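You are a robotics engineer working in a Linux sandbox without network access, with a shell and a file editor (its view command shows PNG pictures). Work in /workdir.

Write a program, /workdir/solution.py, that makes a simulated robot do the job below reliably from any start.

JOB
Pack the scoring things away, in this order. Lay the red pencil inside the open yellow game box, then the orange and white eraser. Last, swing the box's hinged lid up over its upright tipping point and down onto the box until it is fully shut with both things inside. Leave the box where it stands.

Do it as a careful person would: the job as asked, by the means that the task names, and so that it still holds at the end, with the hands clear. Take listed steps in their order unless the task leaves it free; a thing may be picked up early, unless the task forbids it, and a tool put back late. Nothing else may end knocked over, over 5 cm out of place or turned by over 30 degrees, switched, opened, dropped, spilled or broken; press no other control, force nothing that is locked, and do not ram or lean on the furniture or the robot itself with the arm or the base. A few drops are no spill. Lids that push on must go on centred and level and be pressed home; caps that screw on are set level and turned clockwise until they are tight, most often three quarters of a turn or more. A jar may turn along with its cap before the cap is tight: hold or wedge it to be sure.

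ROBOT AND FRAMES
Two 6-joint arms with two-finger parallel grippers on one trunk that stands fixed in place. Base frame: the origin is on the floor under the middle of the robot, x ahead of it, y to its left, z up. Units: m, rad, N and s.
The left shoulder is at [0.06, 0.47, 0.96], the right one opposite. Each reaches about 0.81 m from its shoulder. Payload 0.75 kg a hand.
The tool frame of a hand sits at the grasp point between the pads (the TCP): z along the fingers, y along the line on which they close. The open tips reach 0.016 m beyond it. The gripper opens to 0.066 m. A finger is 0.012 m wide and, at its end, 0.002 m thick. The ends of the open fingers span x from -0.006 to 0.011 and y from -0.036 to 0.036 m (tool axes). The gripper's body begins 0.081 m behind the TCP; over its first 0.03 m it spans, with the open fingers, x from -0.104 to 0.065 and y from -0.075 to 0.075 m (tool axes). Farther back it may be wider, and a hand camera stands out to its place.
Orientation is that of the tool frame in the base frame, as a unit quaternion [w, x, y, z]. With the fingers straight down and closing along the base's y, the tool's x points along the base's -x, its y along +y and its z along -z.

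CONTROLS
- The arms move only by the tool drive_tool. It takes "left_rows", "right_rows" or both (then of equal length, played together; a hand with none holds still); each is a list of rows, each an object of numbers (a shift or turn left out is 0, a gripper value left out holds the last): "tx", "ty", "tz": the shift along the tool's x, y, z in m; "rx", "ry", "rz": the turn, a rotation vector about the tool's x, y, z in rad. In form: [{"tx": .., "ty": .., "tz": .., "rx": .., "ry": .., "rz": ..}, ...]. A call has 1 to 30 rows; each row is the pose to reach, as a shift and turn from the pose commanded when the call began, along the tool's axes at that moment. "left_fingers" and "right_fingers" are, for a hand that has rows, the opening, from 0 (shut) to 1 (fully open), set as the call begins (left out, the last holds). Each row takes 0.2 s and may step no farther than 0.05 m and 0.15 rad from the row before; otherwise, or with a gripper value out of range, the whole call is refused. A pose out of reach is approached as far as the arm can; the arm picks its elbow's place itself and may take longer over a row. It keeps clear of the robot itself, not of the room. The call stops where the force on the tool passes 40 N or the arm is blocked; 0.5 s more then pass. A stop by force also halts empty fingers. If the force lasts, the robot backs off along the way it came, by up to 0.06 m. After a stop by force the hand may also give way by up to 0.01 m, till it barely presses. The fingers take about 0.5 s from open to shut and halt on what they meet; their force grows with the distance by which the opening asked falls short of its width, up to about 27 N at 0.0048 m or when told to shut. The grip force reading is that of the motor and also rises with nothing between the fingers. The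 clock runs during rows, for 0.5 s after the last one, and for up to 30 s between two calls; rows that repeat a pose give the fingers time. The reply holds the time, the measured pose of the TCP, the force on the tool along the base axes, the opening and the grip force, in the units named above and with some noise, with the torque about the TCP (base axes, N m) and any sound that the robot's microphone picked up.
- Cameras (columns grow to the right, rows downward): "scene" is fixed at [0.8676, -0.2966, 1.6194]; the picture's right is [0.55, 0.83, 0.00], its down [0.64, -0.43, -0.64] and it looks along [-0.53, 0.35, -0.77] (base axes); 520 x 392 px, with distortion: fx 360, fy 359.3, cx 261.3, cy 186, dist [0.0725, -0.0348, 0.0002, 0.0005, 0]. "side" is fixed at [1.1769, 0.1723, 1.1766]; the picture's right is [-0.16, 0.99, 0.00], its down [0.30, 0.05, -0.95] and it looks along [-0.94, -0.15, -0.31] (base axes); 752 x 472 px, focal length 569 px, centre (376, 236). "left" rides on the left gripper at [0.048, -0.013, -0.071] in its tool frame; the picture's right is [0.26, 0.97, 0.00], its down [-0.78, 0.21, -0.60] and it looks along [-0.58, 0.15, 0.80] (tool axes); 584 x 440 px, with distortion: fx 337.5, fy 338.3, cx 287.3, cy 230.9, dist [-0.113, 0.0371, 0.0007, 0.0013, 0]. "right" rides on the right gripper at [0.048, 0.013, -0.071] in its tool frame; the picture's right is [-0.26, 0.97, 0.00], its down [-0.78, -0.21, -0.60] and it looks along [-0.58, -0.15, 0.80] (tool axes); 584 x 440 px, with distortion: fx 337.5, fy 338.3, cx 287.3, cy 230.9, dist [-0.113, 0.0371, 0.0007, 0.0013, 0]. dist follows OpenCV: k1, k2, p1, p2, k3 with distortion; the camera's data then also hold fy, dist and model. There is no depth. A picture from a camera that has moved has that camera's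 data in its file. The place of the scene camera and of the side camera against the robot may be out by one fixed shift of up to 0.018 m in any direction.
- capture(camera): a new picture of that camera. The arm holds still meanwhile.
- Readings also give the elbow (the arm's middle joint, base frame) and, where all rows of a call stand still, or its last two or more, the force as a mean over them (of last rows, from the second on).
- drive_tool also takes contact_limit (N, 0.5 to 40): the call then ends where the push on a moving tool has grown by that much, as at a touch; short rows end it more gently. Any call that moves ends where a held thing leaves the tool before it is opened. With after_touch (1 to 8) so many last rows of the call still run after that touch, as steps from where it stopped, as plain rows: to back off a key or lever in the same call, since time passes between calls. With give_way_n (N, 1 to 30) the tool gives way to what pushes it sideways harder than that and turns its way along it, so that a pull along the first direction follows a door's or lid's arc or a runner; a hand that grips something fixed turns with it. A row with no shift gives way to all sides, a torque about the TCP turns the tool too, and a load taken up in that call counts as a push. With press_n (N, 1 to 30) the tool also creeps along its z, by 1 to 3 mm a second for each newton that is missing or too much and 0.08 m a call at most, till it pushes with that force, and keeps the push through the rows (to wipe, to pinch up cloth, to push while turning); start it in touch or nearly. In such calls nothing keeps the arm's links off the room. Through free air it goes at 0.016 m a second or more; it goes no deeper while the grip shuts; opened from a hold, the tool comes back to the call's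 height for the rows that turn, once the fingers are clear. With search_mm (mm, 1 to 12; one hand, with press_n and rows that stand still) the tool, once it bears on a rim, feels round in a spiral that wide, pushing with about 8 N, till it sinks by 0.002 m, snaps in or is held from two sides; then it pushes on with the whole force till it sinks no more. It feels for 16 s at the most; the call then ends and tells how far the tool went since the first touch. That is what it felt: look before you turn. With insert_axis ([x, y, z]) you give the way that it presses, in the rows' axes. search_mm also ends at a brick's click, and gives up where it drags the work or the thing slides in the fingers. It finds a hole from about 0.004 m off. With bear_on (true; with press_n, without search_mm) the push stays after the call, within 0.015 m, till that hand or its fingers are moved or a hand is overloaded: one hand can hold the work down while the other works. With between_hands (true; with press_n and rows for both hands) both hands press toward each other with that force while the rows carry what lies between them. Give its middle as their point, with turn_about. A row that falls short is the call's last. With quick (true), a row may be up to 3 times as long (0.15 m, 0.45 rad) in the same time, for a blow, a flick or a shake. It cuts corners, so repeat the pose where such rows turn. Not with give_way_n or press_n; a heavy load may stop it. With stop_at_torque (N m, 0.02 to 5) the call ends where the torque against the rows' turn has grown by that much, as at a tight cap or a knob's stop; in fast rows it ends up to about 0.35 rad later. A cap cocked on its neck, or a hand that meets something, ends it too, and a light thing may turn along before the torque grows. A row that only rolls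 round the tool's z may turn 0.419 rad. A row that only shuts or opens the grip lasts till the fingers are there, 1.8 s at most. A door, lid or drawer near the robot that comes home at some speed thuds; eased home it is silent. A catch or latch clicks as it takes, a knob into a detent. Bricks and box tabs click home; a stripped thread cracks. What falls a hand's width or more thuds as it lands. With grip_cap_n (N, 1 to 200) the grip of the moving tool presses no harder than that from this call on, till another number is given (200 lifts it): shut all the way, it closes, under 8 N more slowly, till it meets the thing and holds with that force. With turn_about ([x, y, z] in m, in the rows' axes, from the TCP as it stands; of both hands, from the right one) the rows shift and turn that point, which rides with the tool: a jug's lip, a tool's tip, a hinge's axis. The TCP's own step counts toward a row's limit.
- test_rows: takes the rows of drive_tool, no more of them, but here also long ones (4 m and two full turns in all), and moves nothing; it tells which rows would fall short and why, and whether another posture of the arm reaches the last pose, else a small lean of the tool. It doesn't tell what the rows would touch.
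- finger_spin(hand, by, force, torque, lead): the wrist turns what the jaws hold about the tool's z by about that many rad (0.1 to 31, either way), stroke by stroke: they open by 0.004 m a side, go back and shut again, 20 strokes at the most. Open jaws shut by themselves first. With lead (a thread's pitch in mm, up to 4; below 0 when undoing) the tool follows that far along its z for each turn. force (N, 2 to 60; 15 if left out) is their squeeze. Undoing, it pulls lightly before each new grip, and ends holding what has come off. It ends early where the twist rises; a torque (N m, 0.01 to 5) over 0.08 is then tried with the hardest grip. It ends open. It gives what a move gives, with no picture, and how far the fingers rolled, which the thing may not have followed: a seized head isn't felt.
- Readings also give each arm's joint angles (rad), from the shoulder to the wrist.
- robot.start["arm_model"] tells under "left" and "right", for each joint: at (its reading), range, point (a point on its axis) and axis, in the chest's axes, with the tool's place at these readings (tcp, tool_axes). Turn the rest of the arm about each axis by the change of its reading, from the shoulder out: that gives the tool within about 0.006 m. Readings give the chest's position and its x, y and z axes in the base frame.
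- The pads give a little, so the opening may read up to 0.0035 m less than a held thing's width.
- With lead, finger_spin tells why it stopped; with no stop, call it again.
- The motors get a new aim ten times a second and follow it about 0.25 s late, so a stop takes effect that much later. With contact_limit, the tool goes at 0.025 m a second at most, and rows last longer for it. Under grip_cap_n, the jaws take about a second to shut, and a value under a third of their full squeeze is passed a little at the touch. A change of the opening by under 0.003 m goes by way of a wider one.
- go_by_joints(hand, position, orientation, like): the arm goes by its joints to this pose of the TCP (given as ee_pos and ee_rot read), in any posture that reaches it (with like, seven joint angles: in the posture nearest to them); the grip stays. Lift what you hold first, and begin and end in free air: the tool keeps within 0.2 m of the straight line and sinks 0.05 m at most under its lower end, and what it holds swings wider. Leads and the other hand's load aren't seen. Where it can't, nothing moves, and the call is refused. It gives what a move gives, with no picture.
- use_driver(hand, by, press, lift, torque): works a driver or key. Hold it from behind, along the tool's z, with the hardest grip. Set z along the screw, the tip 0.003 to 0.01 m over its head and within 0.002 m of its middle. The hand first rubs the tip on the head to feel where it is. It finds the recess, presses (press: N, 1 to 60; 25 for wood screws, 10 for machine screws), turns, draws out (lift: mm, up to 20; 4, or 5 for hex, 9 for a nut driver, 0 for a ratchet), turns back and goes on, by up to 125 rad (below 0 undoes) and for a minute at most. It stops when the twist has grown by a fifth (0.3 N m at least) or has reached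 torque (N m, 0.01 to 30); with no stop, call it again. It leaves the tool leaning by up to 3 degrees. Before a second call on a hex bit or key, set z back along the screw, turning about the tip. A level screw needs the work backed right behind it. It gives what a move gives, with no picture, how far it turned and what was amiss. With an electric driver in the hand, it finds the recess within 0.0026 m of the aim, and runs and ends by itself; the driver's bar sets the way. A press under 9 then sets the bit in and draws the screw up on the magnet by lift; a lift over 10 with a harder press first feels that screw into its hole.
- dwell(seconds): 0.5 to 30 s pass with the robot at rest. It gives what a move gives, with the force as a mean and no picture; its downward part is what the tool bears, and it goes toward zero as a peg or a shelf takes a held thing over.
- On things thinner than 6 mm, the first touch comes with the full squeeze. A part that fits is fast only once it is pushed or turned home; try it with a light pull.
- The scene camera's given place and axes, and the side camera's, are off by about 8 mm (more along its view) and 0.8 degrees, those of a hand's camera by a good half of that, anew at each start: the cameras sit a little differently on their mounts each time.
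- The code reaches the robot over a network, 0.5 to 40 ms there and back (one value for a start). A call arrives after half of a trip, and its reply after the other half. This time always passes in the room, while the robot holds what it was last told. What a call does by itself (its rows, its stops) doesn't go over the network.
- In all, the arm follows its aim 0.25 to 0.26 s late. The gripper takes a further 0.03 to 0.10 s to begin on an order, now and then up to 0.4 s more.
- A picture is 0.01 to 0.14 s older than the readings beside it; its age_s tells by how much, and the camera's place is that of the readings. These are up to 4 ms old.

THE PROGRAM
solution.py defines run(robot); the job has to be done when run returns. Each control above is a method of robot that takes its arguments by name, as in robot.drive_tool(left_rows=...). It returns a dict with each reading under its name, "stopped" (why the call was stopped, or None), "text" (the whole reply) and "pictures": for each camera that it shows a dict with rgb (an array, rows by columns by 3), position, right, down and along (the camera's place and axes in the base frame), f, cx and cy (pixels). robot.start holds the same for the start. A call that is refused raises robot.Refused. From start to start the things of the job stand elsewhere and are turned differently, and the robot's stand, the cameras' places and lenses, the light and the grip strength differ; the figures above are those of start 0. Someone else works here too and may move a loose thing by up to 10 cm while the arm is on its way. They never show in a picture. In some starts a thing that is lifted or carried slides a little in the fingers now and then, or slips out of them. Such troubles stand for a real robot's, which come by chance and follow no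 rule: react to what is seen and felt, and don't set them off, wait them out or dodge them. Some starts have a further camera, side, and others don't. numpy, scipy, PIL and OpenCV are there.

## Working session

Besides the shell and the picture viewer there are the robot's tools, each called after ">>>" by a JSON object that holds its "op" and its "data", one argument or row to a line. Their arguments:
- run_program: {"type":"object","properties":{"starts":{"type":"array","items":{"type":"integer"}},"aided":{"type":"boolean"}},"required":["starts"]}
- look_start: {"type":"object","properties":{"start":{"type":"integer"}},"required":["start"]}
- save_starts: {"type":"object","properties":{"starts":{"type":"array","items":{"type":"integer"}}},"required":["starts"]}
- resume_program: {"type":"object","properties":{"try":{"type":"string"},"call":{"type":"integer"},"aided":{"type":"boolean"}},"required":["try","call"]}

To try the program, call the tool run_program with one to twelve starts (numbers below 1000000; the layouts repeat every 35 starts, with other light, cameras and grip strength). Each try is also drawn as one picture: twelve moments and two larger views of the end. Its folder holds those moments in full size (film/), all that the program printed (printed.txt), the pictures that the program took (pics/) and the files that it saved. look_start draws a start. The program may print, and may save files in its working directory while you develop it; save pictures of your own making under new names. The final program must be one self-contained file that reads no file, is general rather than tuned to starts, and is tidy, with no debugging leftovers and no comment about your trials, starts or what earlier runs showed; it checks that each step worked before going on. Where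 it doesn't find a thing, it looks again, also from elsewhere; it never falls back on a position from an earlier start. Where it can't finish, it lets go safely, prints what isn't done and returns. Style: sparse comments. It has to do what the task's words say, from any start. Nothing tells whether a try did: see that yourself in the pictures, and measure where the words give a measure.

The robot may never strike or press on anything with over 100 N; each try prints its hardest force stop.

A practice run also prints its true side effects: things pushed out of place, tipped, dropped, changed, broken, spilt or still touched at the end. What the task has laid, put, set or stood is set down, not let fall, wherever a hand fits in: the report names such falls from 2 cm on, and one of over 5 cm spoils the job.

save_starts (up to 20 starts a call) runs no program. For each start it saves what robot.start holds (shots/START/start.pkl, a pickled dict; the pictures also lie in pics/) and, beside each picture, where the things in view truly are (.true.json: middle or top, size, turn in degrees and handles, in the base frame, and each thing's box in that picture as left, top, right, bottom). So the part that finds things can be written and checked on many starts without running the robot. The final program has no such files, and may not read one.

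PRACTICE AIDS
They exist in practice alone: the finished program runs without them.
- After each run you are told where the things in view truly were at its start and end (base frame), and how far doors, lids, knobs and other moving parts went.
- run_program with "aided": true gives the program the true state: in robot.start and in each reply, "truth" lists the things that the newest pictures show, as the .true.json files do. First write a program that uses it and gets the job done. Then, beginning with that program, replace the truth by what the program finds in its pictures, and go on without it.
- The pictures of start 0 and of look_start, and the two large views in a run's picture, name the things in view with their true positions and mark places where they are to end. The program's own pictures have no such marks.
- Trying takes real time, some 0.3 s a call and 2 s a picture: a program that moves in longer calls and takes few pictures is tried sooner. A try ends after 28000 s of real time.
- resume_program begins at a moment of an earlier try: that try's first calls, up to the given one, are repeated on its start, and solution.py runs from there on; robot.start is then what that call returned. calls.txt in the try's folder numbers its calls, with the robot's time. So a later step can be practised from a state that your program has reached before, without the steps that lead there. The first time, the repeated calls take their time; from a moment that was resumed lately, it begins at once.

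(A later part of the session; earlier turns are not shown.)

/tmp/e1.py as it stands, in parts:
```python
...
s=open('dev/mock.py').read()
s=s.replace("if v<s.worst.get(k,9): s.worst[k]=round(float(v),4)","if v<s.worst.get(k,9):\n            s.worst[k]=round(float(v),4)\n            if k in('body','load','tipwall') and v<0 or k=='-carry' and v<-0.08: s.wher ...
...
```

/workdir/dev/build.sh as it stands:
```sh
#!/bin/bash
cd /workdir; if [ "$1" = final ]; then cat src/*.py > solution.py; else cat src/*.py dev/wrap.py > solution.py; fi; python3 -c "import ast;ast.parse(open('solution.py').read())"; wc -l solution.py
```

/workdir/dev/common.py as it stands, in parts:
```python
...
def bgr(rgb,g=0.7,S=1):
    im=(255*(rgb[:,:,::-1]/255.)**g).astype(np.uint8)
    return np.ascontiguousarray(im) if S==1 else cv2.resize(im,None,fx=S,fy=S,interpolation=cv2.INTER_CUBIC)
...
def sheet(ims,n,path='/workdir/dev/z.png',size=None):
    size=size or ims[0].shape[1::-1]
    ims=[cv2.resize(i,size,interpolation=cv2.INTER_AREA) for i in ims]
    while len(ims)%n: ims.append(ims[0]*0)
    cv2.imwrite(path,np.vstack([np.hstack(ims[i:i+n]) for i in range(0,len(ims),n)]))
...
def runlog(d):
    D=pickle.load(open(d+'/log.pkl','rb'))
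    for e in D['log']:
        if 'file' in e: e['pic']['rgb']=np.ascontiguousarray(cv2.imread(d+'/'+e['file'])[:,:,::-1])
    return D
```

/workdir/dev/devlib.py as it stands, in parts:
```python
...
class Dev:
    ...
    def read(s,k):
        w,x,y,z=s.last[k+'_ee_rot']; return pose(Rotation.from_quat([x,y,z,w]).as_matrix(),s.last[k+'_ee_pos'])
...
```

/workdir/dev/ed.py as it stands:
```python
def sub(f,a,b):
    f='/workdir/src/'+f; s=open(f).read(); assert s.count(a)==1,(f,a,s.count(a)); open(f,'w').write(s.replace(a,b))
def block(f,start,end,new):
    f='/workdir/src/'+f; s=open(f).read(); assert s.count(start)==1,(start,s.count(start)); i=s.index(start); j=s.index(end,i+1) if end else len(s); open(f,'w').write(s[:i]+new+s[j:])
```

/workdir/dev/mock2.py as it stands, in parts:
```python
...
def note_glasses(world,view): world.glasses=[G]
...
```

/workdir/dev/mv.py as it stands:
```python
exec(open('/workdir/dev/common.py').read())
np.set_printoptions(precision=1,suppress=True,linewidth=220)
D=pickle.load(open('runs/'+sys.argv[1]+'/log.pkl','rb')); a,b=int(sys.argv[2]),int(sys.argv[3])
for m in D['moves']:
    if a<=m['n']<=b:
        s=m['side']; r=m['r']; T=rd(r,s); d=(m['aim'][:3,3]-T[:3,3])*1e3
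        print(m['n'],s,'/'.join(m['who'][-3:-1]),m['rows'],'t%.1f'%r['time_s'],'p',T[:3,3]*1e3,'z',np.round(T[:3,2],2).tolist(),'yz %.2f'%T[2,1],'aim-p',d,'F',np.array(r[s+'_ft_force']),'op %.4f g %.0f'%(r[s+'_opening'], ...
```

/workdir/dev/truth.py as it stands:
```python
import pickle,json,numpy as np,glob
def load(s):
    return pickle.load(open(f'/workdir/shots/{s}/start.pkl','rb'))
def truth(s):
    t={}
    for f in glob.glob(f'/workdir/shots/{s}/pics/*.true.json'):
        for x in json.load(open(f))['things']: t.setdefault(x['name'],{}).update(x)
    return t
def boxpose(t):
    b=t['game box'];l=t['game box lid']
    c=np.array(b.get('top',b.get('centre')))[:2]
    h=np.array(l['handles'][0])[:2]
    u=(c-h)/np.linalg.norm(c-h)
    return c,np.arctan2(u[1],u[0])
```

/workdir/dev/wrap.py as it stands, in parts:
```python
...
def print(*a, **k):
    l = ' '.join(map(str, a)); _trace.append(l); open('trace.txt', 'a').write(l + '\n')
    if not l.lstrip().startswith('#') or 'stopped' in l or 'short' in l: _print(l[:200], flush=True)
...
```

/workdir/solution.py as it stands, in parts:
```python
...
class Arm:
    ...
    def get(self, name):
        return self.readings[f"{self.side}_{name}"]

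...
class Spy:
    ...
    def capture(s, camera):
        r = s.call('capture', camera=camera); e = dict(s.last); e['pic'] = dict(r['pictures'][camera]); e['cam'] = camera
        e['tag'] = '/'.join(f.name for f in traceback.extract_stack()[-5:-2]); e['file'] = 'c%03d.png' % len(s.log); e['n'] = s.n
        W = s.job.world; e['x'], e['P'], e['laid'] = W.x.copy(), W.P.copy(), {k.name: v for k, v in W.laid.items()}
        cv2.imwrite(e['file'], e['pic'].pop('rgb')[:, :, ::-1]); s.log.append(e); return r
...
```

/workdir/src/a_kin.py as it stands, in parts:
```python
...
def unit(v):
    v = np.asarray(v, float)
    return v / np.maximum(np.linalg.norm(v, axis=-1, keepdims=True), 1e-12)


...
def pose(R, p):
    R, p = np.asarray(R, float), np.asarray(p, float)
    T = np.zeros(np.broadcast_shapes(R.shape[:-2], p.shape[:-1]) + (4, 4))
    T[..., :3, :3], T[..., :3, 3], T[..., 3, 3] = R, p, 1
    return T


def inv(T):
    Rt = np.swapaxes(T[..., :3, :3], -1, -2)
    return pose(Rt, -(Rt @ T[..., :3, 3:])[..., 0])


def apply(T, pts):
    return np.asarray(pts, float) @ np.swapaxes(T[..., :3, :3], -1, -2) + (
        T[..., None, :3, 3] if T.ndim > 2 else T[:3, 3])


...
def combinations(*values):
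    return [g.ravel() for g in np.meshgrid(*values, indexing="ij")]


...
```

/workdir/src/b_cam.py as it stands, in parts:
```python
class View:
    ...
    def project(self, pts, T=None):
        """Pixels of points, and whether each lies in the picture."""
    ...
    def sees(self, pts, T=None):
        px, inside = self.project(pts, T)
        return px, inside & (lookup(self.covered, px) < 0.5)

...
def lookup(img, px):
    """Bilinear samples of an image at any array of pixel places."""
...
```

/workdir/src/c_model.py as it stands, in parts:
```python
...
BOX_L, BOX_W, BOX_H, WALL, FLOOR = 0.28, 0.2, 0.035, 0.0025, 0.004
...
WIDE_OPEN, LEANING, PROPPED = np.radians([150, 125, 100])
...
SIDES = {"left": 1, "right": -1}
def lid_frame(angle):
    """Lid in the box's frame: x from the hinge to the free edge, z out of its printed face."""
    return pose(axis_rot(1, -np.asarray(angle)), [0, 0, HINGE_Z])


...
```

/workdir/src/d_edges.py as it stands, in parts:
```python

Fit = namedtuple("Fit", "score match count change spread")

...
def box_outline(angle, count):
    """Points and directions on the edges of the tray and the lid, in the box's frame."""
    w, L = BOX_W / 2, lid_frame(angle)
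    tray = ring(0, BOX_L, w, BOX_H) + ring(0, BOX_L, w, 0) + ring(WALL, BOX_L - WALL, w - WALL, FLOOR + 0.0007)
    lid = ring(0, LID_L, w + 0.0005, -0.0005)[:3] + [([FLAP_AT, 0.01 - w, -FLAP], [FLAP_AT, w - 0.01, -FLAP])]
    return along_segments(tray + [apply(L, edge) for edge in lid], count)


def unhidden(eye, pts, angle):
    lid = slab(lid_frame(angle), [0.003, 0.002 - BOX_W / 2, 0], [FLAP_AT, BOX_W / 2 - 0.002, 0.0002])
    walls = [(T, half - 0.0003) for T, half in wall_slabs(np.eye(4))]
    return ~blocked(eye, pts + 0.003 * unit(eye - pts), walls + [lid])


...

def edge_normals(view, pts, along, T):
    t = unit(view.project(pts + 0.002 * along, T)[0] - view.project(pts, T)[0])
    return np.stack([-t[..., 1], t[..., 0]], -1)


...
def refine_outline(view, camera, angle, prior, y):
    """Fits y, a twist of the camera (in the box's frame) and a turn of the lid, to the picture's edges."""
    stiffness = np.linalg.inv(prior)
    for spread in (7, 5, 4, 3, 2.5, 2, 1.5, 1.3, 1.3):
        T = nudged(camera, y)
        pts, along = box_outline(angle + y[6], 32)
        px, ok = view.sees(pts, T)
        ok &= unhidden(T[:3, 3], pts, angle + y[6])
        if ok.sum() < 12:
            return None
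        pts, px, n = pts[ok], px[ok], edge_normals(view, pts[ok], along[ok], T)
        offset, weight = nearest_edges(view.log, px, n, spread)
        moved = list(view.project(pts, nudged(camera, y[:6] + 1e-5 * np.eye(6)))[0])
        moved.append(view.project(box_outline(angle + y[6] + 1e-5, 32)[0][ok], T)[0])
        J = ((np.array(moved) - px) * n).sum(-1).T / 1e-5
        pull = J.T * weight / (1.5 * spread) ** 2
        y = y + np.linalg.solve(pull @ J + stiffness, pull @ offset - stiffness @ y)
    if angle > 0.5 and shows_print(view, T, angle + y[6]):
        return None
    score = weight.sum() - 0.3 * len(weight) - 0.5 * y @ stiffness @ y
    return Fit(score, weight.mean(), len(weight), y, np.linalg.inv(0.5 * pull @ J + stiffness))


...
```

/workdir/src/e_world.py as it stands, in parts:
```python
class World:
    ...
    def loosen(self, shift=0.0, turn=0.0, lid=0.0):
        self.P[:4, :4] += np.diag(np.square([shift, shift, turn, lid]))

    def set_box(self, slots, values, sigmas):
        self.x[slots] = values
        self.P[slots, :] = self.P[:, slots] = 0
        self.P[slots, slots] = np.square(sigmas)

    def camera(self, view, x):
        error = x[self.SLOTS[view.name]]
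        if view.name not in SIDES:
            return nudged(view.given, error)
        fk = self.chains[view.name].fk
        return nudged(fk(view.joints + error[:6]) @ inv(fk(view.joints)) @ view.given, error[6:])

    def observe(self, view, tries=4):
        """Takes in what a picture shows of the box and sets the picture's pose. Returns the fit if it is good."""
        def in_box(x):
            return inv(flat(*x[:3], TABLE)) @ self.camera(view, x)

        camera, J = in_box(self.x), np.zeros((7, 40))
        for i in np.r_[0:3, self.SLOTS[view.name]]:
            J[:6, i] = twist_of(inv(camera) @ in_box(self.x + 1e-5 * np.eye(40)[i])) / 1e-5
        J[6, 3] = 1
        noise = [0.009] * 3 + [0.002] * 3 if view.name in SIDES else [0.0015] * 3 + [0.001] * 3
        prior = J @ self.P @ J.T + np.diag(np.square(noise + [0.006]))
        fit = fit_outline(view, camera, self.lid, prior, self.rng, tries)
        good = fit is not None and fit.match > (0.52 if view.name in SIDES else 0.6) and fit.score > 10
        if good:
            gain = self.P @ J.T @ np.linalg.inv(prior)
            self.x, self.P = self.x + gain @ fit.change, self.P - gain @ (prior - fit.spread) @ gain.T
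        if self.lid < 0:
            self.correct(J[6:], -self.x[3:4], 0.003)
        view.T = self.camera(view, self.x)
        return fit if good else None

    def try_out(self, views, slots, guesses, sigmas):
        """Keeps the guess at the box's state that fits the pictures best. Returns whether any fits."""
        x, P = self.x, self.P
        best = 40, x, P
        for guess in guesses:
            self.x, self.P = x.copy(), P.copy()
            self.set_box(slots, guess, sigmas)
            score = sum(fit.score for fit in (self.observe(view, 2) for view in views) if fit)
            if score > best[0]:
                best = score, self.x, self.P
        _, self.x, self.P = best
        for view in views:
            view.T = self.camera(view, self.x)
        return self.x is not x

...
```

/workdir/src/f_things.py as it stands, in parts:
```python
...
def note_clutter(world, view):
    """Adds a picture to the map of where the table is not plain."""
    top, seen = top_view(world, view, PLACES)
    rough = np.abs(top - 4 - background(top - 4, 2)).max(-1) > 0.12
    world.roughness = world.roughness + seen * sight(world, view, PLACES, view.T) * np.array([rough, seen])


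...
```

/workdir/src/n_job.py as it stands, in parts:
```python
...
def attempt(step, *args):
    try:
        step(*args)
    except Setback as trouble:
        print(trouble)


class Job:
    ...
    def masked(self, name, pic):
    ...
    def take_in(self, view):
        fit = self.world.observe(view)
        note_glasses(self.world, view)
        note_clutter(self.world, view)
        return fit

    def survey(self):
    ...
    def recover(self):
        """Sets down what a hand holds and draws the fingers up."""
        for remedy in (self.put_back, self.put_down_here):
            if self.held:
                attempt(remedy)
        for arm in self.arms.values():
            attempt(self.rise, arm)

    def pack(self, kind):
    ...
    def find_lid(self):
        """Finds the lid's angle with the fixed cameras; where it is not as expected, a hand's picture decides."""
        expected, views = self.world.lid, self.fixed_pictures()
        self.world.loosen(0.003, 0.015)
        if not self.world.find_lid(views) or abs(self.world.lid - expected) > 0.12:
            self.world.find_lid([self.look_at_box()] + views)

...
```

View /workdir/runs/021_start223/film.png

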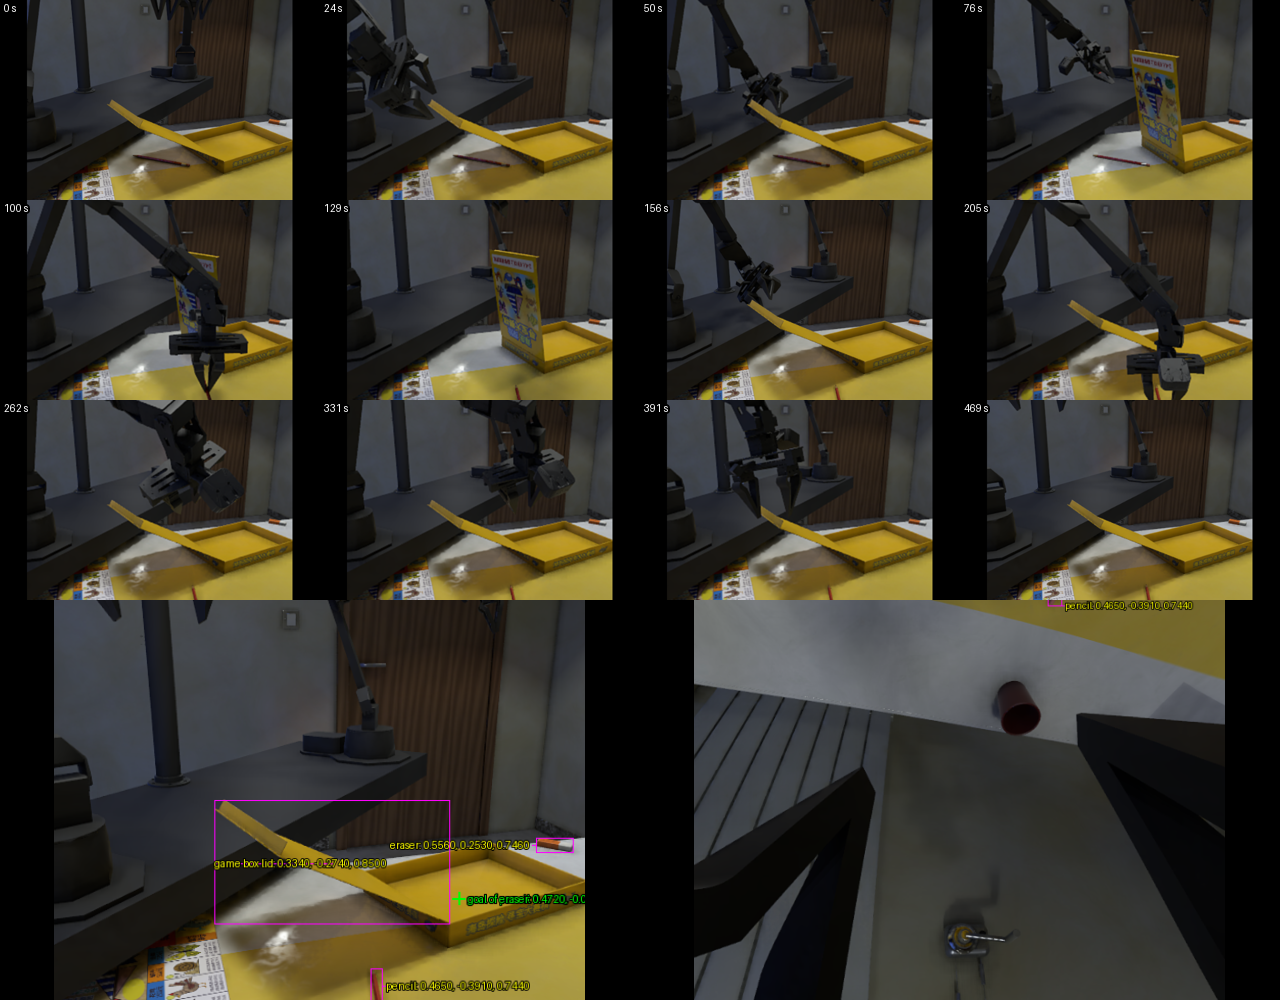

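```bash
cd /workdir; cat dev/h1.py | head -30; cat > dev/l1.py <<'EOF'
exec(open('/workdir/dev/common.py').read())
def rebuild(D,i):
    st=D['start']; e=D['log'][i]
    class R: start=dict(st,pictures={})
    job=Job(R); job.readings.update({k:v for k,v in e.items() if k.startswith(('left_','right_'))})
    job.world.x,job.world.P=e['x'].copy(),e['P'].copy()
    return job,job.masked(e['cam'],e['pic'])
if __name__=='__main__' and len(sys.argv)>2 and sys.argv[0].endswith('l1.py'):
    D=runlog('runs/'+sys.argv[1]); ims=[]
    for i in map(int,sys.argv[2:]):
        for lid in (WIDE_OPEN,0):
            job,v=rebuild(D,i); W=job.world; W.loosen(0.003,0.015); W.set_box([3],lid,0.07)
            sp=shows_print; seen=[]
            def shows_print(*a): r=sp(*a); seen.append(r); return r
            f=W.observe(v,2); shows_print=sp
            print(i,v.name,np.degrees(lid),f and np.round(f[:3],2),seen,np.degrees(W.lid))
        im=bgr(v.rgb); im[v.covered>0]//=2; W.x[3]=WIDE_OPEN
        for p in v.project(apply(W.box,box_outline(W.lid,16)[0]))[0]: cv2.circle(im,tuple(int(a) for a in p),1,(255,0,0),-1)
        ims.append(im)
    sheet(ims,3,'/tmp/a.png',(520,392))
EOF
python3 dev/l1.py 021_start223 14 15 16
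```

```text
exec(open('/workdir/dev/common.py').read())
import re,os
def rebuild(D,e):
    st=dict(D['start']); ch={k:Chain(st,k) for k in SIDES}; W=World(ch); W.x,W.P=e['x'].copy(),e['P'].copy()
    J=Job.__new__(Job); J.world=W; J.readings=dict(e); J.arms={k:Arm(None,J.readings,W,k) for k in SIDES}; J.mirages=[]
    v=J.masked(e['cam'],e['pic']); W.observe(v); return J,W,v
def hovers():
    out=[]
    for d in sorted(glob.glob('runs/01[3-9]_start*')+glob.glob('runs/0[2-9]?_start*')):
        f=d+'/trace.txt' if os.path.exists(d+'/trace.txt') else d+'/printed.txt'
        if not os.path.exists(d+'/log.pkl'): continue
        L=[re.match(r'#(\d+) t\d+ sightings \[(\w+), (\w+), \[(.*?)\]',l) for l in open(f)]; L=[m for m in L if m]
        D=pickle.load(open(d+'/log.pkl','rb'))
        for m in L:
            e=next((e for e in D['log'] if e['n']==int(m[1])),None)
            if e is None or 'pick' not in e['tag']: continue
            e['pic']['rgb']=np.ascontiguousarray(cv2.imread(d+'/'+e['file'])[:,:,::-1])
            J,W,v=rebuild(D,e); out.append((d[5:],e['file'],m[3],np.array(eval(m[4])),W.x,v.T,v.covered>0.5,e['pic'],v.name,D['start']))
    return out
if __name__=='__main__':
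    H=hovers(); pickle.dump(H,open('/tmp/hovers.pkl','wb')); print(len(H))
14 scene 150.0 [151.06   0.78 315.  ] [np.False_, np.False_] 149.62813840125756
14 scene 0.0 [122.41   0.73 292.  ] [] -1.2771325099036546
15 side 150.0 None [np.False_, np.False_] 150.0
15 side 0.0 [ 76.22   0.61 245.  ] [] -0.0158269138626203
16 right 150.0 [139.79   0.83 264.  ] [np.False_, np.False_] 150.34435714185952
16 right 0.0 [107.6    0.86 194.  ] [] -0.2834059777182824
```

View /tmp/a.png

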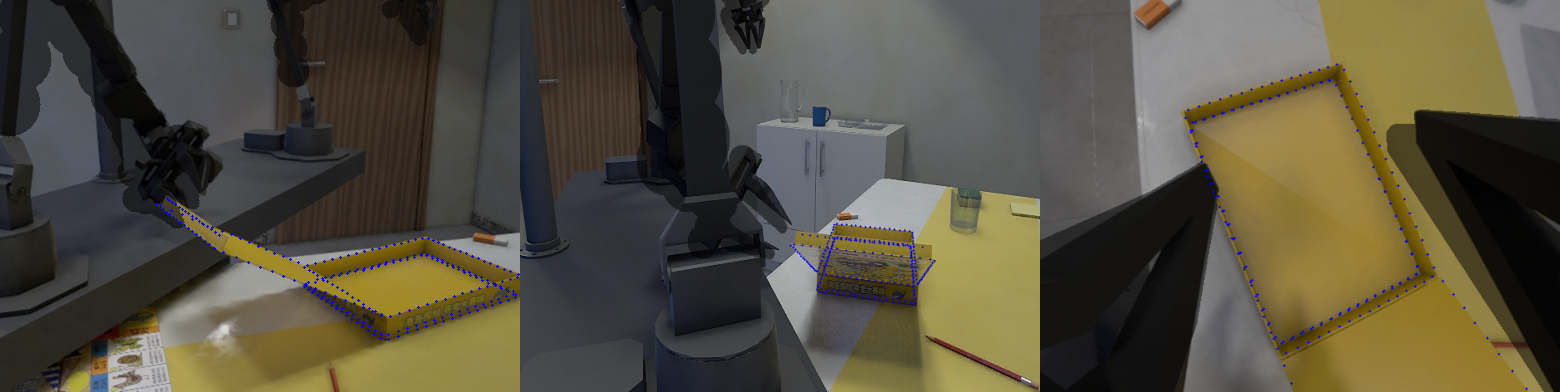

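```bash
cd /workdir; cat > dev/l2.py <<'EOF'
exec(open('/workdir/dev/l1.py').read().split("if __name__")[0])
def share(view,camera,angle):
    x, y = combinations(np.linspace(0.02, 0.26, 25), np.linspace(-0.08, 0.08, 17))
    pts=apply(lid_frame(angle),np.c_[x,y,0*x+0.002]); px,ok=view.sees(pts,camera)
    r,g,b=lookup(view.log,px)[ok].T
    ray=unit(camera[:3,3]-pts.mean(0))
    return ((b>g+0.1)|(g>r+0.1)).mean() if len(r) else np.nan, len(r), ray@lid_frame(angle)[:3,2], (b>g-0.1).mean() if len(r) else np.nan
out=[]
for d in sorted(glob.glob('runs/01[5-9]_*')+glob.glob('runs/02*')):
    try: D=runlog(d)
    except Exception: continue
    if '223' in d: continue
    L=D['log']; last=max([i for i,e in enumerate(L) if 'swing' in e['tag'] and 'find_lid' not in e['tag']],default=None)
    if last is None: continue
    for i,e in enumerate(L):
        if i<4 or e['cam'] in SIDES and 'pick' in e['tag']: continue
        x=L[min(i+1,len(L)-1)]['x'] if e['cam'] in SIDES else e['x']
        shut=i>last
        if not shut and x[3]<2.4: continue
        job,v=rebuild(D,i); W=job.world; W.x=x.copy(); cam=inv(W.box)@W.camera(v,W.x)
        out.append((d[5:],i,e['cam'],shut)+share(v,cam,0))
pickle.dump(out,open('/tmp/l2.pkl','wb'))
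for cam in('scene','side','left','right'):
    for shut in(True,False):
        o=sorted([o for o in out if o[2]==cam and o[3]==shut and o[5]>100],key=lambda o:o[4]*(1 if shut else -1))
        print(cam,shut,len(o),np.round(np.percentile([a[4] for a in o],[0,5,50,95,100]),3))
        for a in o[:4]: print('    ',a[0],a[1],np.round(a[4:],2))
EOF
python3 dev/l2.py; grep -m3 "observe \[side" runs/021_start223/trace.txt
```

```text
scene True 86 [0.08  0.175 0.249 0.355 0.412]
     016_start72 18 [8.00e-02 4.25e+02 7.60e-01 3.60e-01]
     016_start102 18 [1.20e-01 4.25e+02 8.20e-01 4.30e-01]
     017_start158 18 [1.30e-01 4.25e+02 7.60e-01 4.40e-01]
     019_start200 15 [1.70e-01 4.25e+02 7.70e-01 4.30e-01]
scene False 258 [0.    0.    0.    0.    0.003]
     021_start222 16 [0.0e+00 3.8e+02 8.0e-01 1.0e-02]
     019_start200 11 [0.00e+00 4.01e+02 7.70e-01 1.00e-02]
     015_start61 4 [  0.   387.     0.89   0.  ]
     015_start61 6 [  0.   425.     0.89   0.  ]
side True 47 [0.111 0.176 0.26  0.364 0.454]
     015_start90 40 [1.10e-01 4.25e+02 4.70e-01 1.50e-01]
     015_start90 43 [1.10e-01 4.25e+02 4.70e-01 1.50e-01]
     019_start197 19 [1.70e-01 4.25e+02 3.70e-01 3.20e-01]
     015_start83 31 [1.80e-01 4.25e+02 3.20e-01 3.00e-01]
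side False 138 [0.    0.    0.    0.    0.006]
     015_start83 19 [1.00e-02 3.43e+02 3.20e-01 8.00e-02]
     019_start198 7 [1.00e-02 3.73e+02 4.60e-01 1.00e-02]
     015_start83 15 [0.00e+00 4.25e+02 3.20e-01 7.00e-02]
     015_start83 22 [0.00e+00 4.25e+02 3.20e-01 8.00e-02]
left True 51 [0.    0.    0.258 0.352 0.518]
     015_start90 44 [  0.   425.     0.77   0.  ]
     015_start90 45 [  0.   281.     0.85   0.  ]
     015_start90 48 [  0.   349.     0.62   0.  ]
     015_start90 49 [  0.   335.     0.81   0.  ]
left False 231 [0.    0.    0.    0.    0.024]
     017_start147 18 [2.00e-02 2.49e+02 7.40e-01 5.00e-02]
     015_start77 20 [2.00e-02 2.27e+02 7.40e-01 2.00e-02]
     020_start217 16 [1.00e-02 2.55e+02 7.40e-01 5.00e-02]
     021_start227 13 [1.00e-02 3.78e+02 8.20e-01 1.00e-02]
right True 40 [0.054 0.189 0.263 0.323 0.354]
     015_start90 50 [5.00e-02 4.25e+02 8.40e-01 2.50e-01]
     018_start183 16 [1.50e-01 3.17e+02 9.90e-01 5.30e-01]
     017_start164 20 [1.90e-01 3.66e+02 9.70e-01 4.00e-01]
     017_start125 34 [2.00e-01 4.25e+02 8.70e-01 3.20e-01]
right False 221 [0.    0.    0.    0.    0.005]
     021_start231 8 [0.00e+00 4.22e+02 9.40e-01 3.00e-02]
     017_start160 10 [0.00e+00 2.54e+02 7.40e-01 1.00e-02]
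     020_start216 15 [0.00e+00 3.46e+02 1.00e+00 4.00e-02]
     015_start61 5 [0.00e+00 4.22e+02 9.80e-01 1.00e-02]
#6 t7 observe [side] -> None  box 0.416 -0.153 57.6 lid 149.6 c003 g[]
```

```bash
cd /workdir; grep -E "find_lid|swing \[|press|lid:" runs/015_start90/trace.txt | grep -v best_ | cut -c1-140; echo; grep -v -E "route" runs/021_start232/trace.txt | cut -c1-190 | sed -n 14,75p; python3 dev/mv.py 021_start232 74 79;  python3 dev/mv.py 021_start232 101 105
```

```text
#22 t54 find_lid [[scene, side]] -> True  box 0.488 -0.128 74.7 lid 102.1 c008 g[[0.63, 0.35]]
#22 t54 swing [1.7453] -> None 
#98 t203 find_lid [[scene, side]] -> True  box 0.490 -0.132 74.8 lid 149.1 c025 g[[0.63, 0.34]]
#98 t203 swing [2.6180] -> None 
#137 t307 find_lid [[scene, side]] -> True  box 0.493 -0.132 75.1 lid 101.2 c040 g[[0.63, 0.34]]
#137 t307 swing [1.7453] -> None 

#26 t42 place [pencil, (0.003 0.000 0.018 180), [0.627, 0.537, 1.869, -0.839, 0.528, 1.561]] -> place(c4.26 (0.486 0.066 0.744 16)) 
#28 t48 observe [scene] -> fit(165 0.84 n306)  box 0.347 0.086 1.0 lid 147.8 c004 g[[0.62, 0.44]]
#28 t48 box_moved [] -> False 
#49 t69 touch_down [0.7440] -> 0.7444 
#51 t72 lay [place(c2.29 (0.486 0.066 0.744 16))] -> True 
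#55 t86 observe [left] -> fit(112 0.81 n230)  box 0.355 0.090 0.7 lid 147.7 c005 g[[0.62, 0.44]]
#55 t86 believed [pencil, left] -> [(0.496 0.066 0.744 15) s0.52 v1.00] 
#55 t86 locate [pencil] -> (0.496 0.066 0.744 15) 
#58 t97 observe [scene] -> fit(207 0.86 n382)  box 0.355 0.090 0.7 lid 147.6 c006 g[[0.62, 0.44]]
#58 t97 believed [eraser, scene] -> [(0.439 0.285 0.740 -130) s0.93 v1.00] 
#60 t102 observe [left] -> fit(62 0.62 n198)  box 0.355 0.089 0.7 lid 147.8 c007 g[[0.62, 0.44]]
#60 t102 believed [eraser, left] -> [(0.441 0.288 0.740 44) s0.92 v1.00] 
#60 t102 locate [eraser] -> (0.441 0.288 0.740 44) 
#60 t102 choose [eraser, (0.441 0.288 0.740 44), 0] -> [0.9061, left, grasp(c0.91 pitch -0 open 0.050 place(c0.62 (0.445 0.135 0.744 1)))] 
#63 t107 observe [left] -> None  box 0.355 0.089 0.7 lid 147.8 c008 g[[0.62, 0.44]]
#63 t107 sightings [left, eraser, [0.44, 0.288, 0.74], [0.1700, 0.1700]] -> [(0.442 0.286 0.740 46) s0.92 v1.00] 
#74 t120 touch_down [0.7400] -> 0.7421 
#74 t120 settle [left, 0.7400] -> 0.0021 
#76 t123 pick [left, eraser, (0.441 0.288 0.740 44), grasp(c0.91 pitch -0 open 0.050 place(c0.62 (0.445 0.135 0.744 1)))] -> None 
#76 t123 place [eraser, (0.002 0.000 0.016 -180), [-0.442, 0.519, 1.777, -0.004, 0.84, -1.245]] -> place(c0.62 (0.445 0.134 0.744 1)) 
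eraser: the eraser slipped out
   #78 go/take/follow/send stopped in row 1 (left hand): the held thing left the tool; the commanded pose is now the measured one
eraser: stopped in row 1 (left hand): the held thing left the tool; the commanded pose is now the measured one
#81 t136 observe [left] -> fit(100 0.79 n204)  box 0.356 0.089 0.7 lid 147.7 c009 g[[0.63, 0.45]]
#81 t136 believed [eraser, left] -> [(0.403 0.131 0.744 -172) s0.82 v1.00] 
#81 t136 locate [eraser] -> (0.403 0.131 0.744 -172) 
#81 t136 choose [eraser, (0.403 0.131 0.744 -172), 0] -> [1.1966, left, grasp(c1.20 pitch -10 open 0.050 place(c0.49 (0.446 0.134 0.744 1)))] 
#84 t143 observe [left] -> fit(46 0.70 n117)  box 0.357 0.089 0.7 lid 147.7 c010 g[[0.63, 0.45]]
#84 t143 sightings [left, eraser, [0.403, 0.13, 0.744], [0.1700, 0.1700]] -> [(0.409 0.132 0.744 -172) s0.76 v1.00] 
#102 t162 touch_down [0.7440] -> 0.7437 
#102 t162 settle [left, 0.7440] -> -0.0003 
   #104 g/pick/follow/send stopped in row 7 (left hand): the held thing left the tool; the commanded pose is now the measured one
eraser: stopped in row 7 (left hand): the held thing left the tool; the commanded pose is now the measured one
the eraser slipped out
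#107 t171 observe [left] -> fit(102 0.78 n221)  box 0.357 0.087 0.8 lid 147.4 c011 g[[0.63, 0.45]]
#107 t171 believed [eraser, left] -> [(0.403 0.128 0.744 6) s0.72 v1.00] 
#107 t171 locate [eraser] -> (0.403 0.128 0.744 6) 
#107 t171 choose [eraser, (0.403 0.128 0.744 6), 0] -> [1.1854, left, grasp(c1.19 pitch -0 open 0.050 place(c0.46 (0.447 0.132 0.744 -179)))] 
#112 t188 observe [left] -> fit(21 0.76 n50)  box 0.359 0.085 0.9 lid 147.6 c012 g[[0.62, 0.44]]
#112 t188 sightings [left, eraser, [0.403, 0.128, 0.744], [0.1700, 0.1700]] -> [(0.406 0.126 0.744 8) s0.80 v1.00] 
#128 t206 touch_down [0.7440] -> 0.7439 
#128 t206 settle [left, 0.7440] -> -0.0001 
#130 t209 pick [left, eraser, (0.403 0.128 0.744 6), grasp(c1.19 pitch -0 open 0.050 place(c0.46 (0.447 0.132 0.744 -179)))] -> None 
#130 t209 place [eraser, (0.002 -0.000 0.016 180), [-0.786, 0.663, 1.463, -0.001, 0.992, 2.219]] -> place(c0.46 (0.448 0.130 0.744 -179)) 
#132 t211 observe [scene] -> fit(86 0.63 n298)  box 0.359 0.085 1.0 lid 147.7 c013 g[[0.62, 0.44]]
#132 t211 box_moved [] -> False 
#150 t229 touch_down [0.7440] -> 0.7439 
#152 t232 lay [place(c0.46 (0.447 0.132 0.744 -179))] -> True 
#155 t236 observe [left] -> fit(112 0.74 n266)  box 0.360 0.084 0.9 lid 147.7 c014 g[[0.62, 0.44]]
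#155 t236 believed [eraser, left] -> [(0.442 0.131 0.744 0) s0.63 v1.00] 
#155 t236 locate [eraser] -> (0.442 0.131 0.744 0) 
#155 t236 best_swing [0] -> [left, swing(c0.90 e1 f-1 [[2.58, 0.49, -0.49, 0.24], [0.11, 0.63, 0.49, 0.24]])] 
#155 t236 best_swing [0] -> [left, swing(c0.90 e1 f-1 [[2.58, 0.49, -0.49, 0.24], [0.11, 0.63, 0.49, 0.24]])] 
#157 t245 observe [left] -> fit(143 0.75 n336)  box 0.360 0.080 1.4 lid 148.6 c015 g[[0.62, 0.44]]
#157 t245 best_swing [0] -> [left, swing(c0.93 e1 f-1 [[2.59, 0.49, -0.49, 0.2], [0.11, 0.63, 0.49, 0.24]])] 
#160 t250 observe [left] -> fit(43 0.75 n105)  box 0.360 0.079 1.5 lid 149.0 c016 g[[0.62, 0.44]]
   #168 g/swing/follow/send heard: click
#169 t277 find_lid [[scene]] -> True  box 0.364 0.066 1.6 lid 2.6 c017 g[[0.62, 0.44]]
#169 t277 swing [0] -> None 
#192 t309 touch_down [0.7770, 2] -> 0.7793 
#196 t315 observe [left] -> fit(88 0.83 n175)  box 0.363 0.066 1.6 lid -0.2 c018 g[[0.62, 0.44]]
#196 t315 press [] -> True 
74 left touch_down/ease 2 t119.5 p [439.3 293.8 756. ] z [-0.02, 0.05, -1.0] yz 0.05 aim-p [1.2 0.6 1.8] F [-0.5  0.9 -1.1] op 0.0498 g 0 
75 left pick/fingers 4 t121.1 p [438.9 294.1 755.9] z [-0.02, 0.05, -1.0] yz 0.05 aim-p [1.6 0.3 4.3] F [ 7.3 -2.9  1.7] op 0.0212 g 20 
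76 left pick/follow 7 t123.0 p [440.4 292.9 791.4] z [-0.02, 0.04, -1.0] yz 0.04 aim-p [  0.1   1.5 -31.2] F [-1.9  0.3 -9.2] op 0.0212 g 19 
77 left take/follow 13 t127.3 p [446.8 141.  812.4] z [0.01, 0.04, -1.0] yz 0.04 aim-p [  2.2 148.8  -3.6] F [-15.5  14.5   1.6] op 0.0000 g 15 
78 left take/follow 8 t128.3 p [447.2 140.5 813.9] z [0.01, 0.04, -1.0] yz 0.04 aim-p [ 1.  -2.8  1.2] F [ 5.3 -5.4  0.5] op 0.0000 g 15 STOP
79 left take/follow 26 t134.3 p [475.4 125.  960.6] z [0.31, -0.36, -0.88] yz -0.17 aim-p [ -28.2   15.5 -146.7] F [ 16.4 -13.2   0.7] op 0.0000 g 15 
101 left touch_down/ease 2 t160.7 p [410.5 137.3 760.3] z [0.19, 0.06, -0.98] yz 0.05 aim-p [-3.3  0.9 -2.3] F [ 4.  -3.6 -0.1] op 0.0498 g 0 
102 left touch_down/ease 2 t161.6 p [409.6 138.1 760.2] z [0.19, 0.07, -0.98] yz 0.06 aim-p [-2.4  0.1 -0.1] F [ 5.9 -4.6 -1.9] op 0.0496 g 0 
103 left pick/fingers 4 t163.2 p [409.1 138.4 760.1] z [0.18, 0.07, -0.98] yz 0.06 aim-p [-1.9 -0.2  2. ] F [ 4.7 -5.1  0.7] op 0.0213 g 20 
104 left pick/follow 7 t165.3 p [409.7 136.9 802.4] z [0.19, 0.06, -0.98] yz 0.05 aim-p [ -2.5   1.3 -40.3] F [0.6 0.1 1.3] op 0.0001 g 14 STOP
105 left take/follow 18 t169.7 p [422.5 122.2 983.8] z [0.25, -0.46, -0.85] yz -0.26 aim-p [ -12.8   14.7 -181.4] F [ 13.5 -11.2   0.8] op 0.0001 g 14 
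```

```bash
cd /workdir; grep -v -E "observe" runs/021_start227/trace.txt | cut -c1-190 | sed -n 2,30p
```

```text
#3 t6 find_box [[scene]] -> True  box 0.381 -0.038 60.8 lid 149.9 c000 g[]
#4 t6 believed [pencil, scene] -> [(0.457 -0.206 0.740 156) s0.86 v1.00, (0.457 -0.206 0.740 155) s0.71 v0.73] 
#4 t6 route [[0.009, 0.21, 1.678, 0.481, 1.599, -0.599]] -> route(c0.34 n40) 
#6 t14 believed [pencil, right] -> [(0.456 -0.207 0.740 154) s0.66 v1.00] 
#6 t14 locate [pencil] -> (0.456 -0.207 0.740 154) 
#6 t14 choose [pencil, (0.456 -0.207 0.740 154), 0] -> [2.2741, right, grasp(c2.27 pitch -30 open 0.036 place(c1.27 (0.430 0.092 0.744 61)))] 
#7 t17 route [[0.417, 0.891, 1.159, 0.391, 1.459, -2.396]] -> route(c0.69 n65) 
#9 t23 sightings [right, pencil, [0.456, -0.207, 0.74], [0.1700, 0.1700]] -> [(0.454 -0.209 0.740 154) s0.50 v0.72] 
#22 t37 touch_down [0.7400] -> 0.7422 
#22 t37 settle [right, 0.7400] -> 0.0022 
#24 t41 pick [right, pencil, (0.456 -0.207 0.740 154), grasp(c2.27 pitch -30 open 0.036 place(c1.27 (0.430 0.092 0.744 61)))] -> None 
#24 t41 place [pencil, (0.003 0.000 0.018 -180), [0.413, 0.882, 1.167, 0.397, 1.456, -2.4]] -> place(c1.38 (0.412 0.100 0.744 61)) 
#24 t41 route [[1.009, 0.969, 0.936, 0.043, 0.715, -0.081], arr] -> route(cinf n0) 
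pencil: the right arm has no free path
#25 t45 route [[0.415, 0.885, 1.169, 0.39, 1.455, -2.4], arr] -> route(c0.06 n3) 
#38 t58 touch_down [0.7400] -> 0.7404 
#40 t61 route [[0.395, 0.669, 0.752, -0.041, 1.859, -1.466]] -> route(c0.39 n29) 
#43 t66 believed [pencil, right] -> [(0.450 -0.210 0.740 154) s0.76 v1.00] 
#43 t66 locate [pencil] -> (0.450 -0.210 0.740 154) 
#43 t66 choose [pencil, (0.450 -0.210 0.740 154), 0] -> [2.2020, right, grasp(c2.20 pitch -30 open 0.036 place(c1.19 (0.429 0.089 0.744 61)))] 
#44 t69 route [[0.416, 0.867, 1.205, 0.392, 1.438, -2.406]] -> route(c0.44 n30) 
#46 t72 sightings [right, pencil, [0.45, -0.21, 0.74], [0.1700, 0.1700]] -> [(0.451 -0.210 0.740 154) s0.37 v0.68] 
#60 t87 touch_down [0.7400] -> 0.7408 
#60 t87 settle [right, 0.7400] -> 0.0008 
#62 t91 pick [right, pencil, (0.450 -0.210 0.740 154), grasp(c2.20 pitch -30 open 0.036 place(c1.19 (0.429 0.089 0.744 61)))] -> None 
#62 t91 place [pencil, (0.003 0.000 0.018 -180), [0.419, 0.868, 1.198, 0.393, 1.437, -2.407]] -> place(c1.36 (0.410 0.100 0.744 61)) 
#62 t91 route [[1.011, 0.963, 0.947, 0.041, 0.71, -0.078], arr] -> route(c1.84 n89) 
#65 t102 box_moved [] -> False 
#81 t118 touch_down [0.7440] -> 0.7424 
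```

```bash
cd /workdir; cat > /tmp/e.py <<'EOF'
exec(open('dev/ed.py').read())
block('d_edges.py','def shows_print','def edge_normals','''def print_agrees(view, camera, angle):
    """Whether blues and greens show where they should: on a low lid's face, and not on the tray's floor under a raised one."""
    x, y = combinations(np.linspace(0.02, 0.26, 25), np.linspace(-0.08, 0.08, 17))
    pts = apply(lid_frame(angle), np.c_[x, y, 0 * x + 0.002]) if angle < 0.5 else np.c_[x, y, 0 * x + FLOOR]
    px, ok = view.sees(pts, camera)
    r, g, b = lookup(view.log, px)[ok & unhidden(camera[:3, 3], pts, angle)].T
    printed = ((b > g + 0.1) | (g > r + 0.1)).sum()
    return printed > 0.045 * len(r) - 4 if angle < 0.5 else printed < 0.06 * len(r) + 5


''')
sub('d_edges.py','    if angle > 0.5 and shows_print(view, T, angle + y[6]):','    if not print_agrees(view, T, angle + y[6]):')
sub('d_edges.py','Fit = namedtuple("Fit", "score match count change spread")','Fit = namedtuple("Fit", "score match change spread")')
sub('d_edges.py','Fit(score, weight.mean(), len(weight), y,','Fit(score, weight.mean(), y,')
sub('e_world.py','''sets the picture's pose. Returns the fit if it is good."""''','''sets the picture's pose. Returns whether it fits, and its score."""''')
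sub('e_world.py','''        return fit if good else None
''','''        return good, max(fit.score, 0) if fit else 0
''')
block('e_world.py','        best = 40, x, P','        _, self.x, self.P = best','''        best = 0, x, P
        for guess in guesses:
            self.x, self.P = x.copy(), P.copy()
            self.set_box(slots, guess, sigmas)
            good, scores = np.transpose([self.observe(view, 2) for view in views])
            if good @ scores > 40 and scores.sum() > best[0]:
                best = scores.sum(), self.x, self.P
''')
sub('n_job.py','''        fit = self.world.observe(view)
        note_glasses(self.world, view)
        note_clutter(self.world, view)
        return fit
''','''        fits, _ = self.world.observe(view)
        note_glasses(self.world, view)
        note_clutter(self.world, view)
        return fits
''')
sub('n_job.py','''                if self.held:
                    break
        raise''','''                if self.held:
                    break
                if swings or searches:
                    attempt(self.find_lid)
        raise''')
EOF
python3 /tmp/e.py; sed -i "s/    if isinstance(x, Fit): return.*//" dev/wrap.py
cat > dev/l3.py <<'EOF'
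exec(open('/workdir/dev/l1.py').read().split("if __name__")[0])
# every find_lid on the fixed cameras, against the lid's angle as later established
import re
for d in sorted(glob.glob('runs/'+sys.argv[1])):
    try: D=runlog(d)
    except Exception: continue
    L=D['log']; i=0; out=[]
    while i<len(L):
        if 'find_lid' in L[i]['tag'] and L[i]['cam']=='scene':
            n=2 if i+1<len(L) and L[i+1]['cam']=='side' else 1
            job,_=rebuild(D,i); views=[rebuild(D,j)[1] for j in range(i,i+n)]; W=job.world; exp=W.lid; W.loosen(0.003,0.015); ok=W.find_lid(views)
            if not ok or abs(W.lid-exp)>0.06: out.append('c%d n%d exp %.0f got %s %.0f'%(i,n,np.degrees(exp),ok,np.degrees(W.lid)))
            else: out.append('.')
        i+=1
    print(d[5:],*out,flush=True)
EOF
(python3 dev/l3.py '02*' > /tmp/l3a.txt 2>&1 &) ; python3 dev/l3.py '01[5-7]*' > /tmp/l3b.txt 2>&1; cat /tmp/l3a.txt /tmp/l3b.txt | grep -E "exp|Error|Trace"; cat /tmp/l3a.txt /tmp/l3b.txt | wc -l
```

```text
020_start217 . . c26 n1 exp 0 got True 96
016_start125 . . . . c35 n1 exp 0 got True 101 c39 n1 exp 0 got True 101 c43 n1 exp 0 got True 101
016_start78 c20 n2 exp 0 got True 15 .
017_start125 . . c33 n1 exp 0 got True 102
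60
```

```bash
cd /workdir; cat > dev/l4.py <<'EOF'
exec(open('/workdir/dev/l1.py').read().split("if __name__")[0])
ims=[]
for d,i,lids in (('020_start217',26,(0,96)),('016_start125',35,(0,101)),('016_start78',20,(0,15))):
    D=runlog('runs/'+d)
    for lid in lids:
        job,v=rebuild(D,i); W=job.world; W.loosen(0.003,0.015); W.set_box([3],np.radians(lid),0.07)
        print(d,lid,W.observe(v,2),np.degrees(W.lid))
        im=bgr(v.rgb,S=2); 
        pts=box_outline(W.lid,16)[0]; ok=unhidden(apply(inv(W.box),v.T[:3,3]),pts,W.lid)
        for p in v.project(apply(W.box,pts[ok]))[0]: cv2.circle(im,tuple(int(2*a+0.5) for a in p),2,(255,0,0),-1)
        c=(2*v.project(apply(W.box,[[0.1,0,0.06]]))[0][0]).astype(int); c=np.clip(c,200,[2*v.w-200,2*v.h-200]); ims.append(im[c[1]-200:c[1]+200,c[0]-200:c[0]+200])
sheet(ims,4,'/tmp/a.png',(330,330))
EOF
python3 dev/l4.py
```

```text
020_start217 0 (np.True_, np.float64(85.3059849380069)) 0.3630285334101151
020_start217 96 (np.True_, np.float64(131.95466733729575)) 95.6830920750135
016_start125 0 (np.True_, np.float64(61.08796954940968)) -0.07479565472488685
016_start125 101 (np.True_, np.float64(62.733350467554956)) 99.9096931071408
016_start78 0 (np.True_, np.float64(125.9160123742829)) 2.058959985475686
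016_start78 15 (np.True_, np.float64(119.42190724289408)) 2.275985373624062
```

View /tmp/a.png

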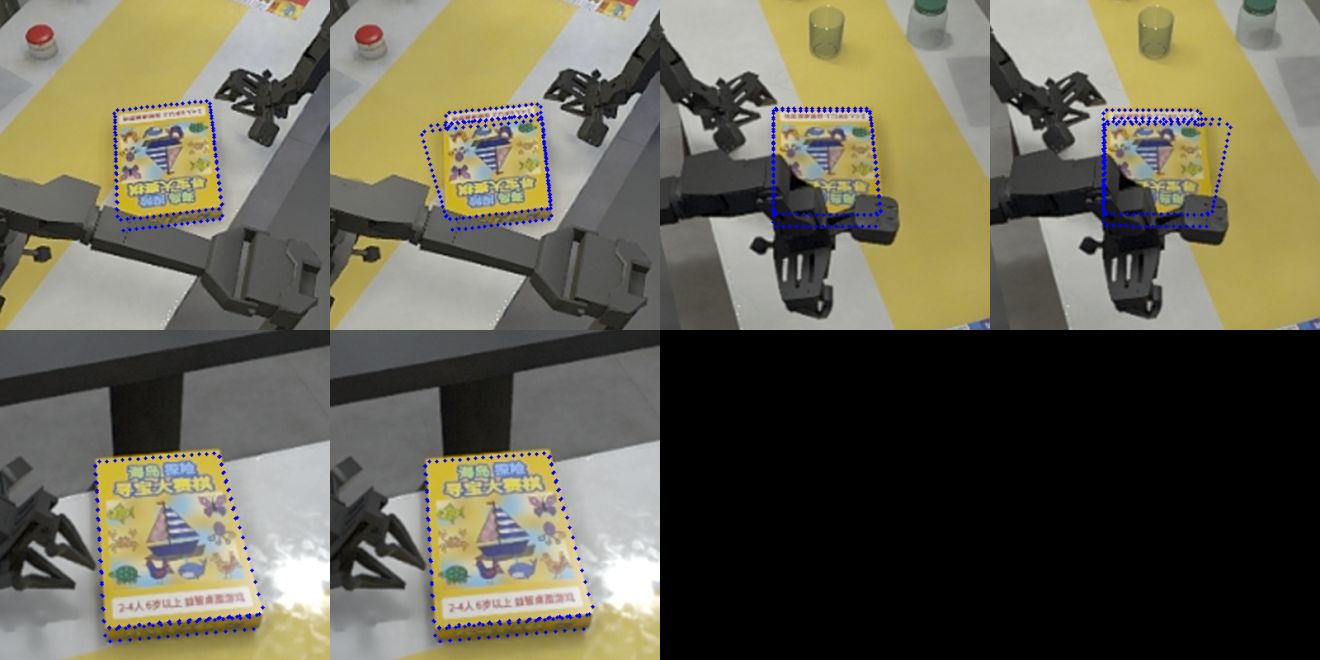

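```bash
cd /workdir; cat > /tmp/e.py <<'EOF'
exec(open('dev/ed.py').read())
sub('n_job.py','self.world.loosen(0.003, 0.015)','self.world.loosen(0.006, 0.025)')
EOF
python3 /tmp/e.py; cat > dev/boxspy.py <<'EOF'

_drive = Spy.drive_tool
def _spy_drive(s, **kw):
    r = _drive(s, **kw); who = [f.name for f in traceback.extract_stack()[-7:-1]]
    if 'swing' in who and 'look' not in who and 'find_lid' not in who or 'release' in who and 'rise' in who or 'pick' in who and 'follow' in who and 'go' not in who:
        t = s.r.capture(camera='scene').get('truth'); 
        if not hasattr(s, 'shown'): s.shown = 1; open('t0.txt', 'w').write(str(t))
        s.truths = getattr(s, 'truths', []) + [(s.n, who, t, s.job.world.x.copy(), {k: v for k, v in r.items() if k != 'pictures'})]
        pickle.dump(s.truths, open('truths.pkl', 'wb'))
    return r
Spy.drive_tool = _spy_drive
EOF
dev/build.sh; cat dev/boxspy.py >> solution.py; cat dev/truth.py
```

```text
1727 solution.py
import pickle,json,numpy as np,glob
def load(s):
    return pickle.load(open(f'/workdir/shots/{s}/start.pkl','rb'))
def truth(s):
    t={}
    for f in glob.glob(f'/workdir/shots/{s}/pics/*.true.json'):
        for x in json.load(open(f))['things']: t.setdefault(x['name'],{}).update(x)
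    return t
def boxpose(t):
    b=t['game box'];l=t['game box lid']
    c=np.array(b.get('top',b.get('centre')))[:2]
    h=np.array(l['handles'][0])[:2]
    u=(c-h)/np.linalg.norm(c-h)
    return c,np.arctan2(u[1],u[0])
```

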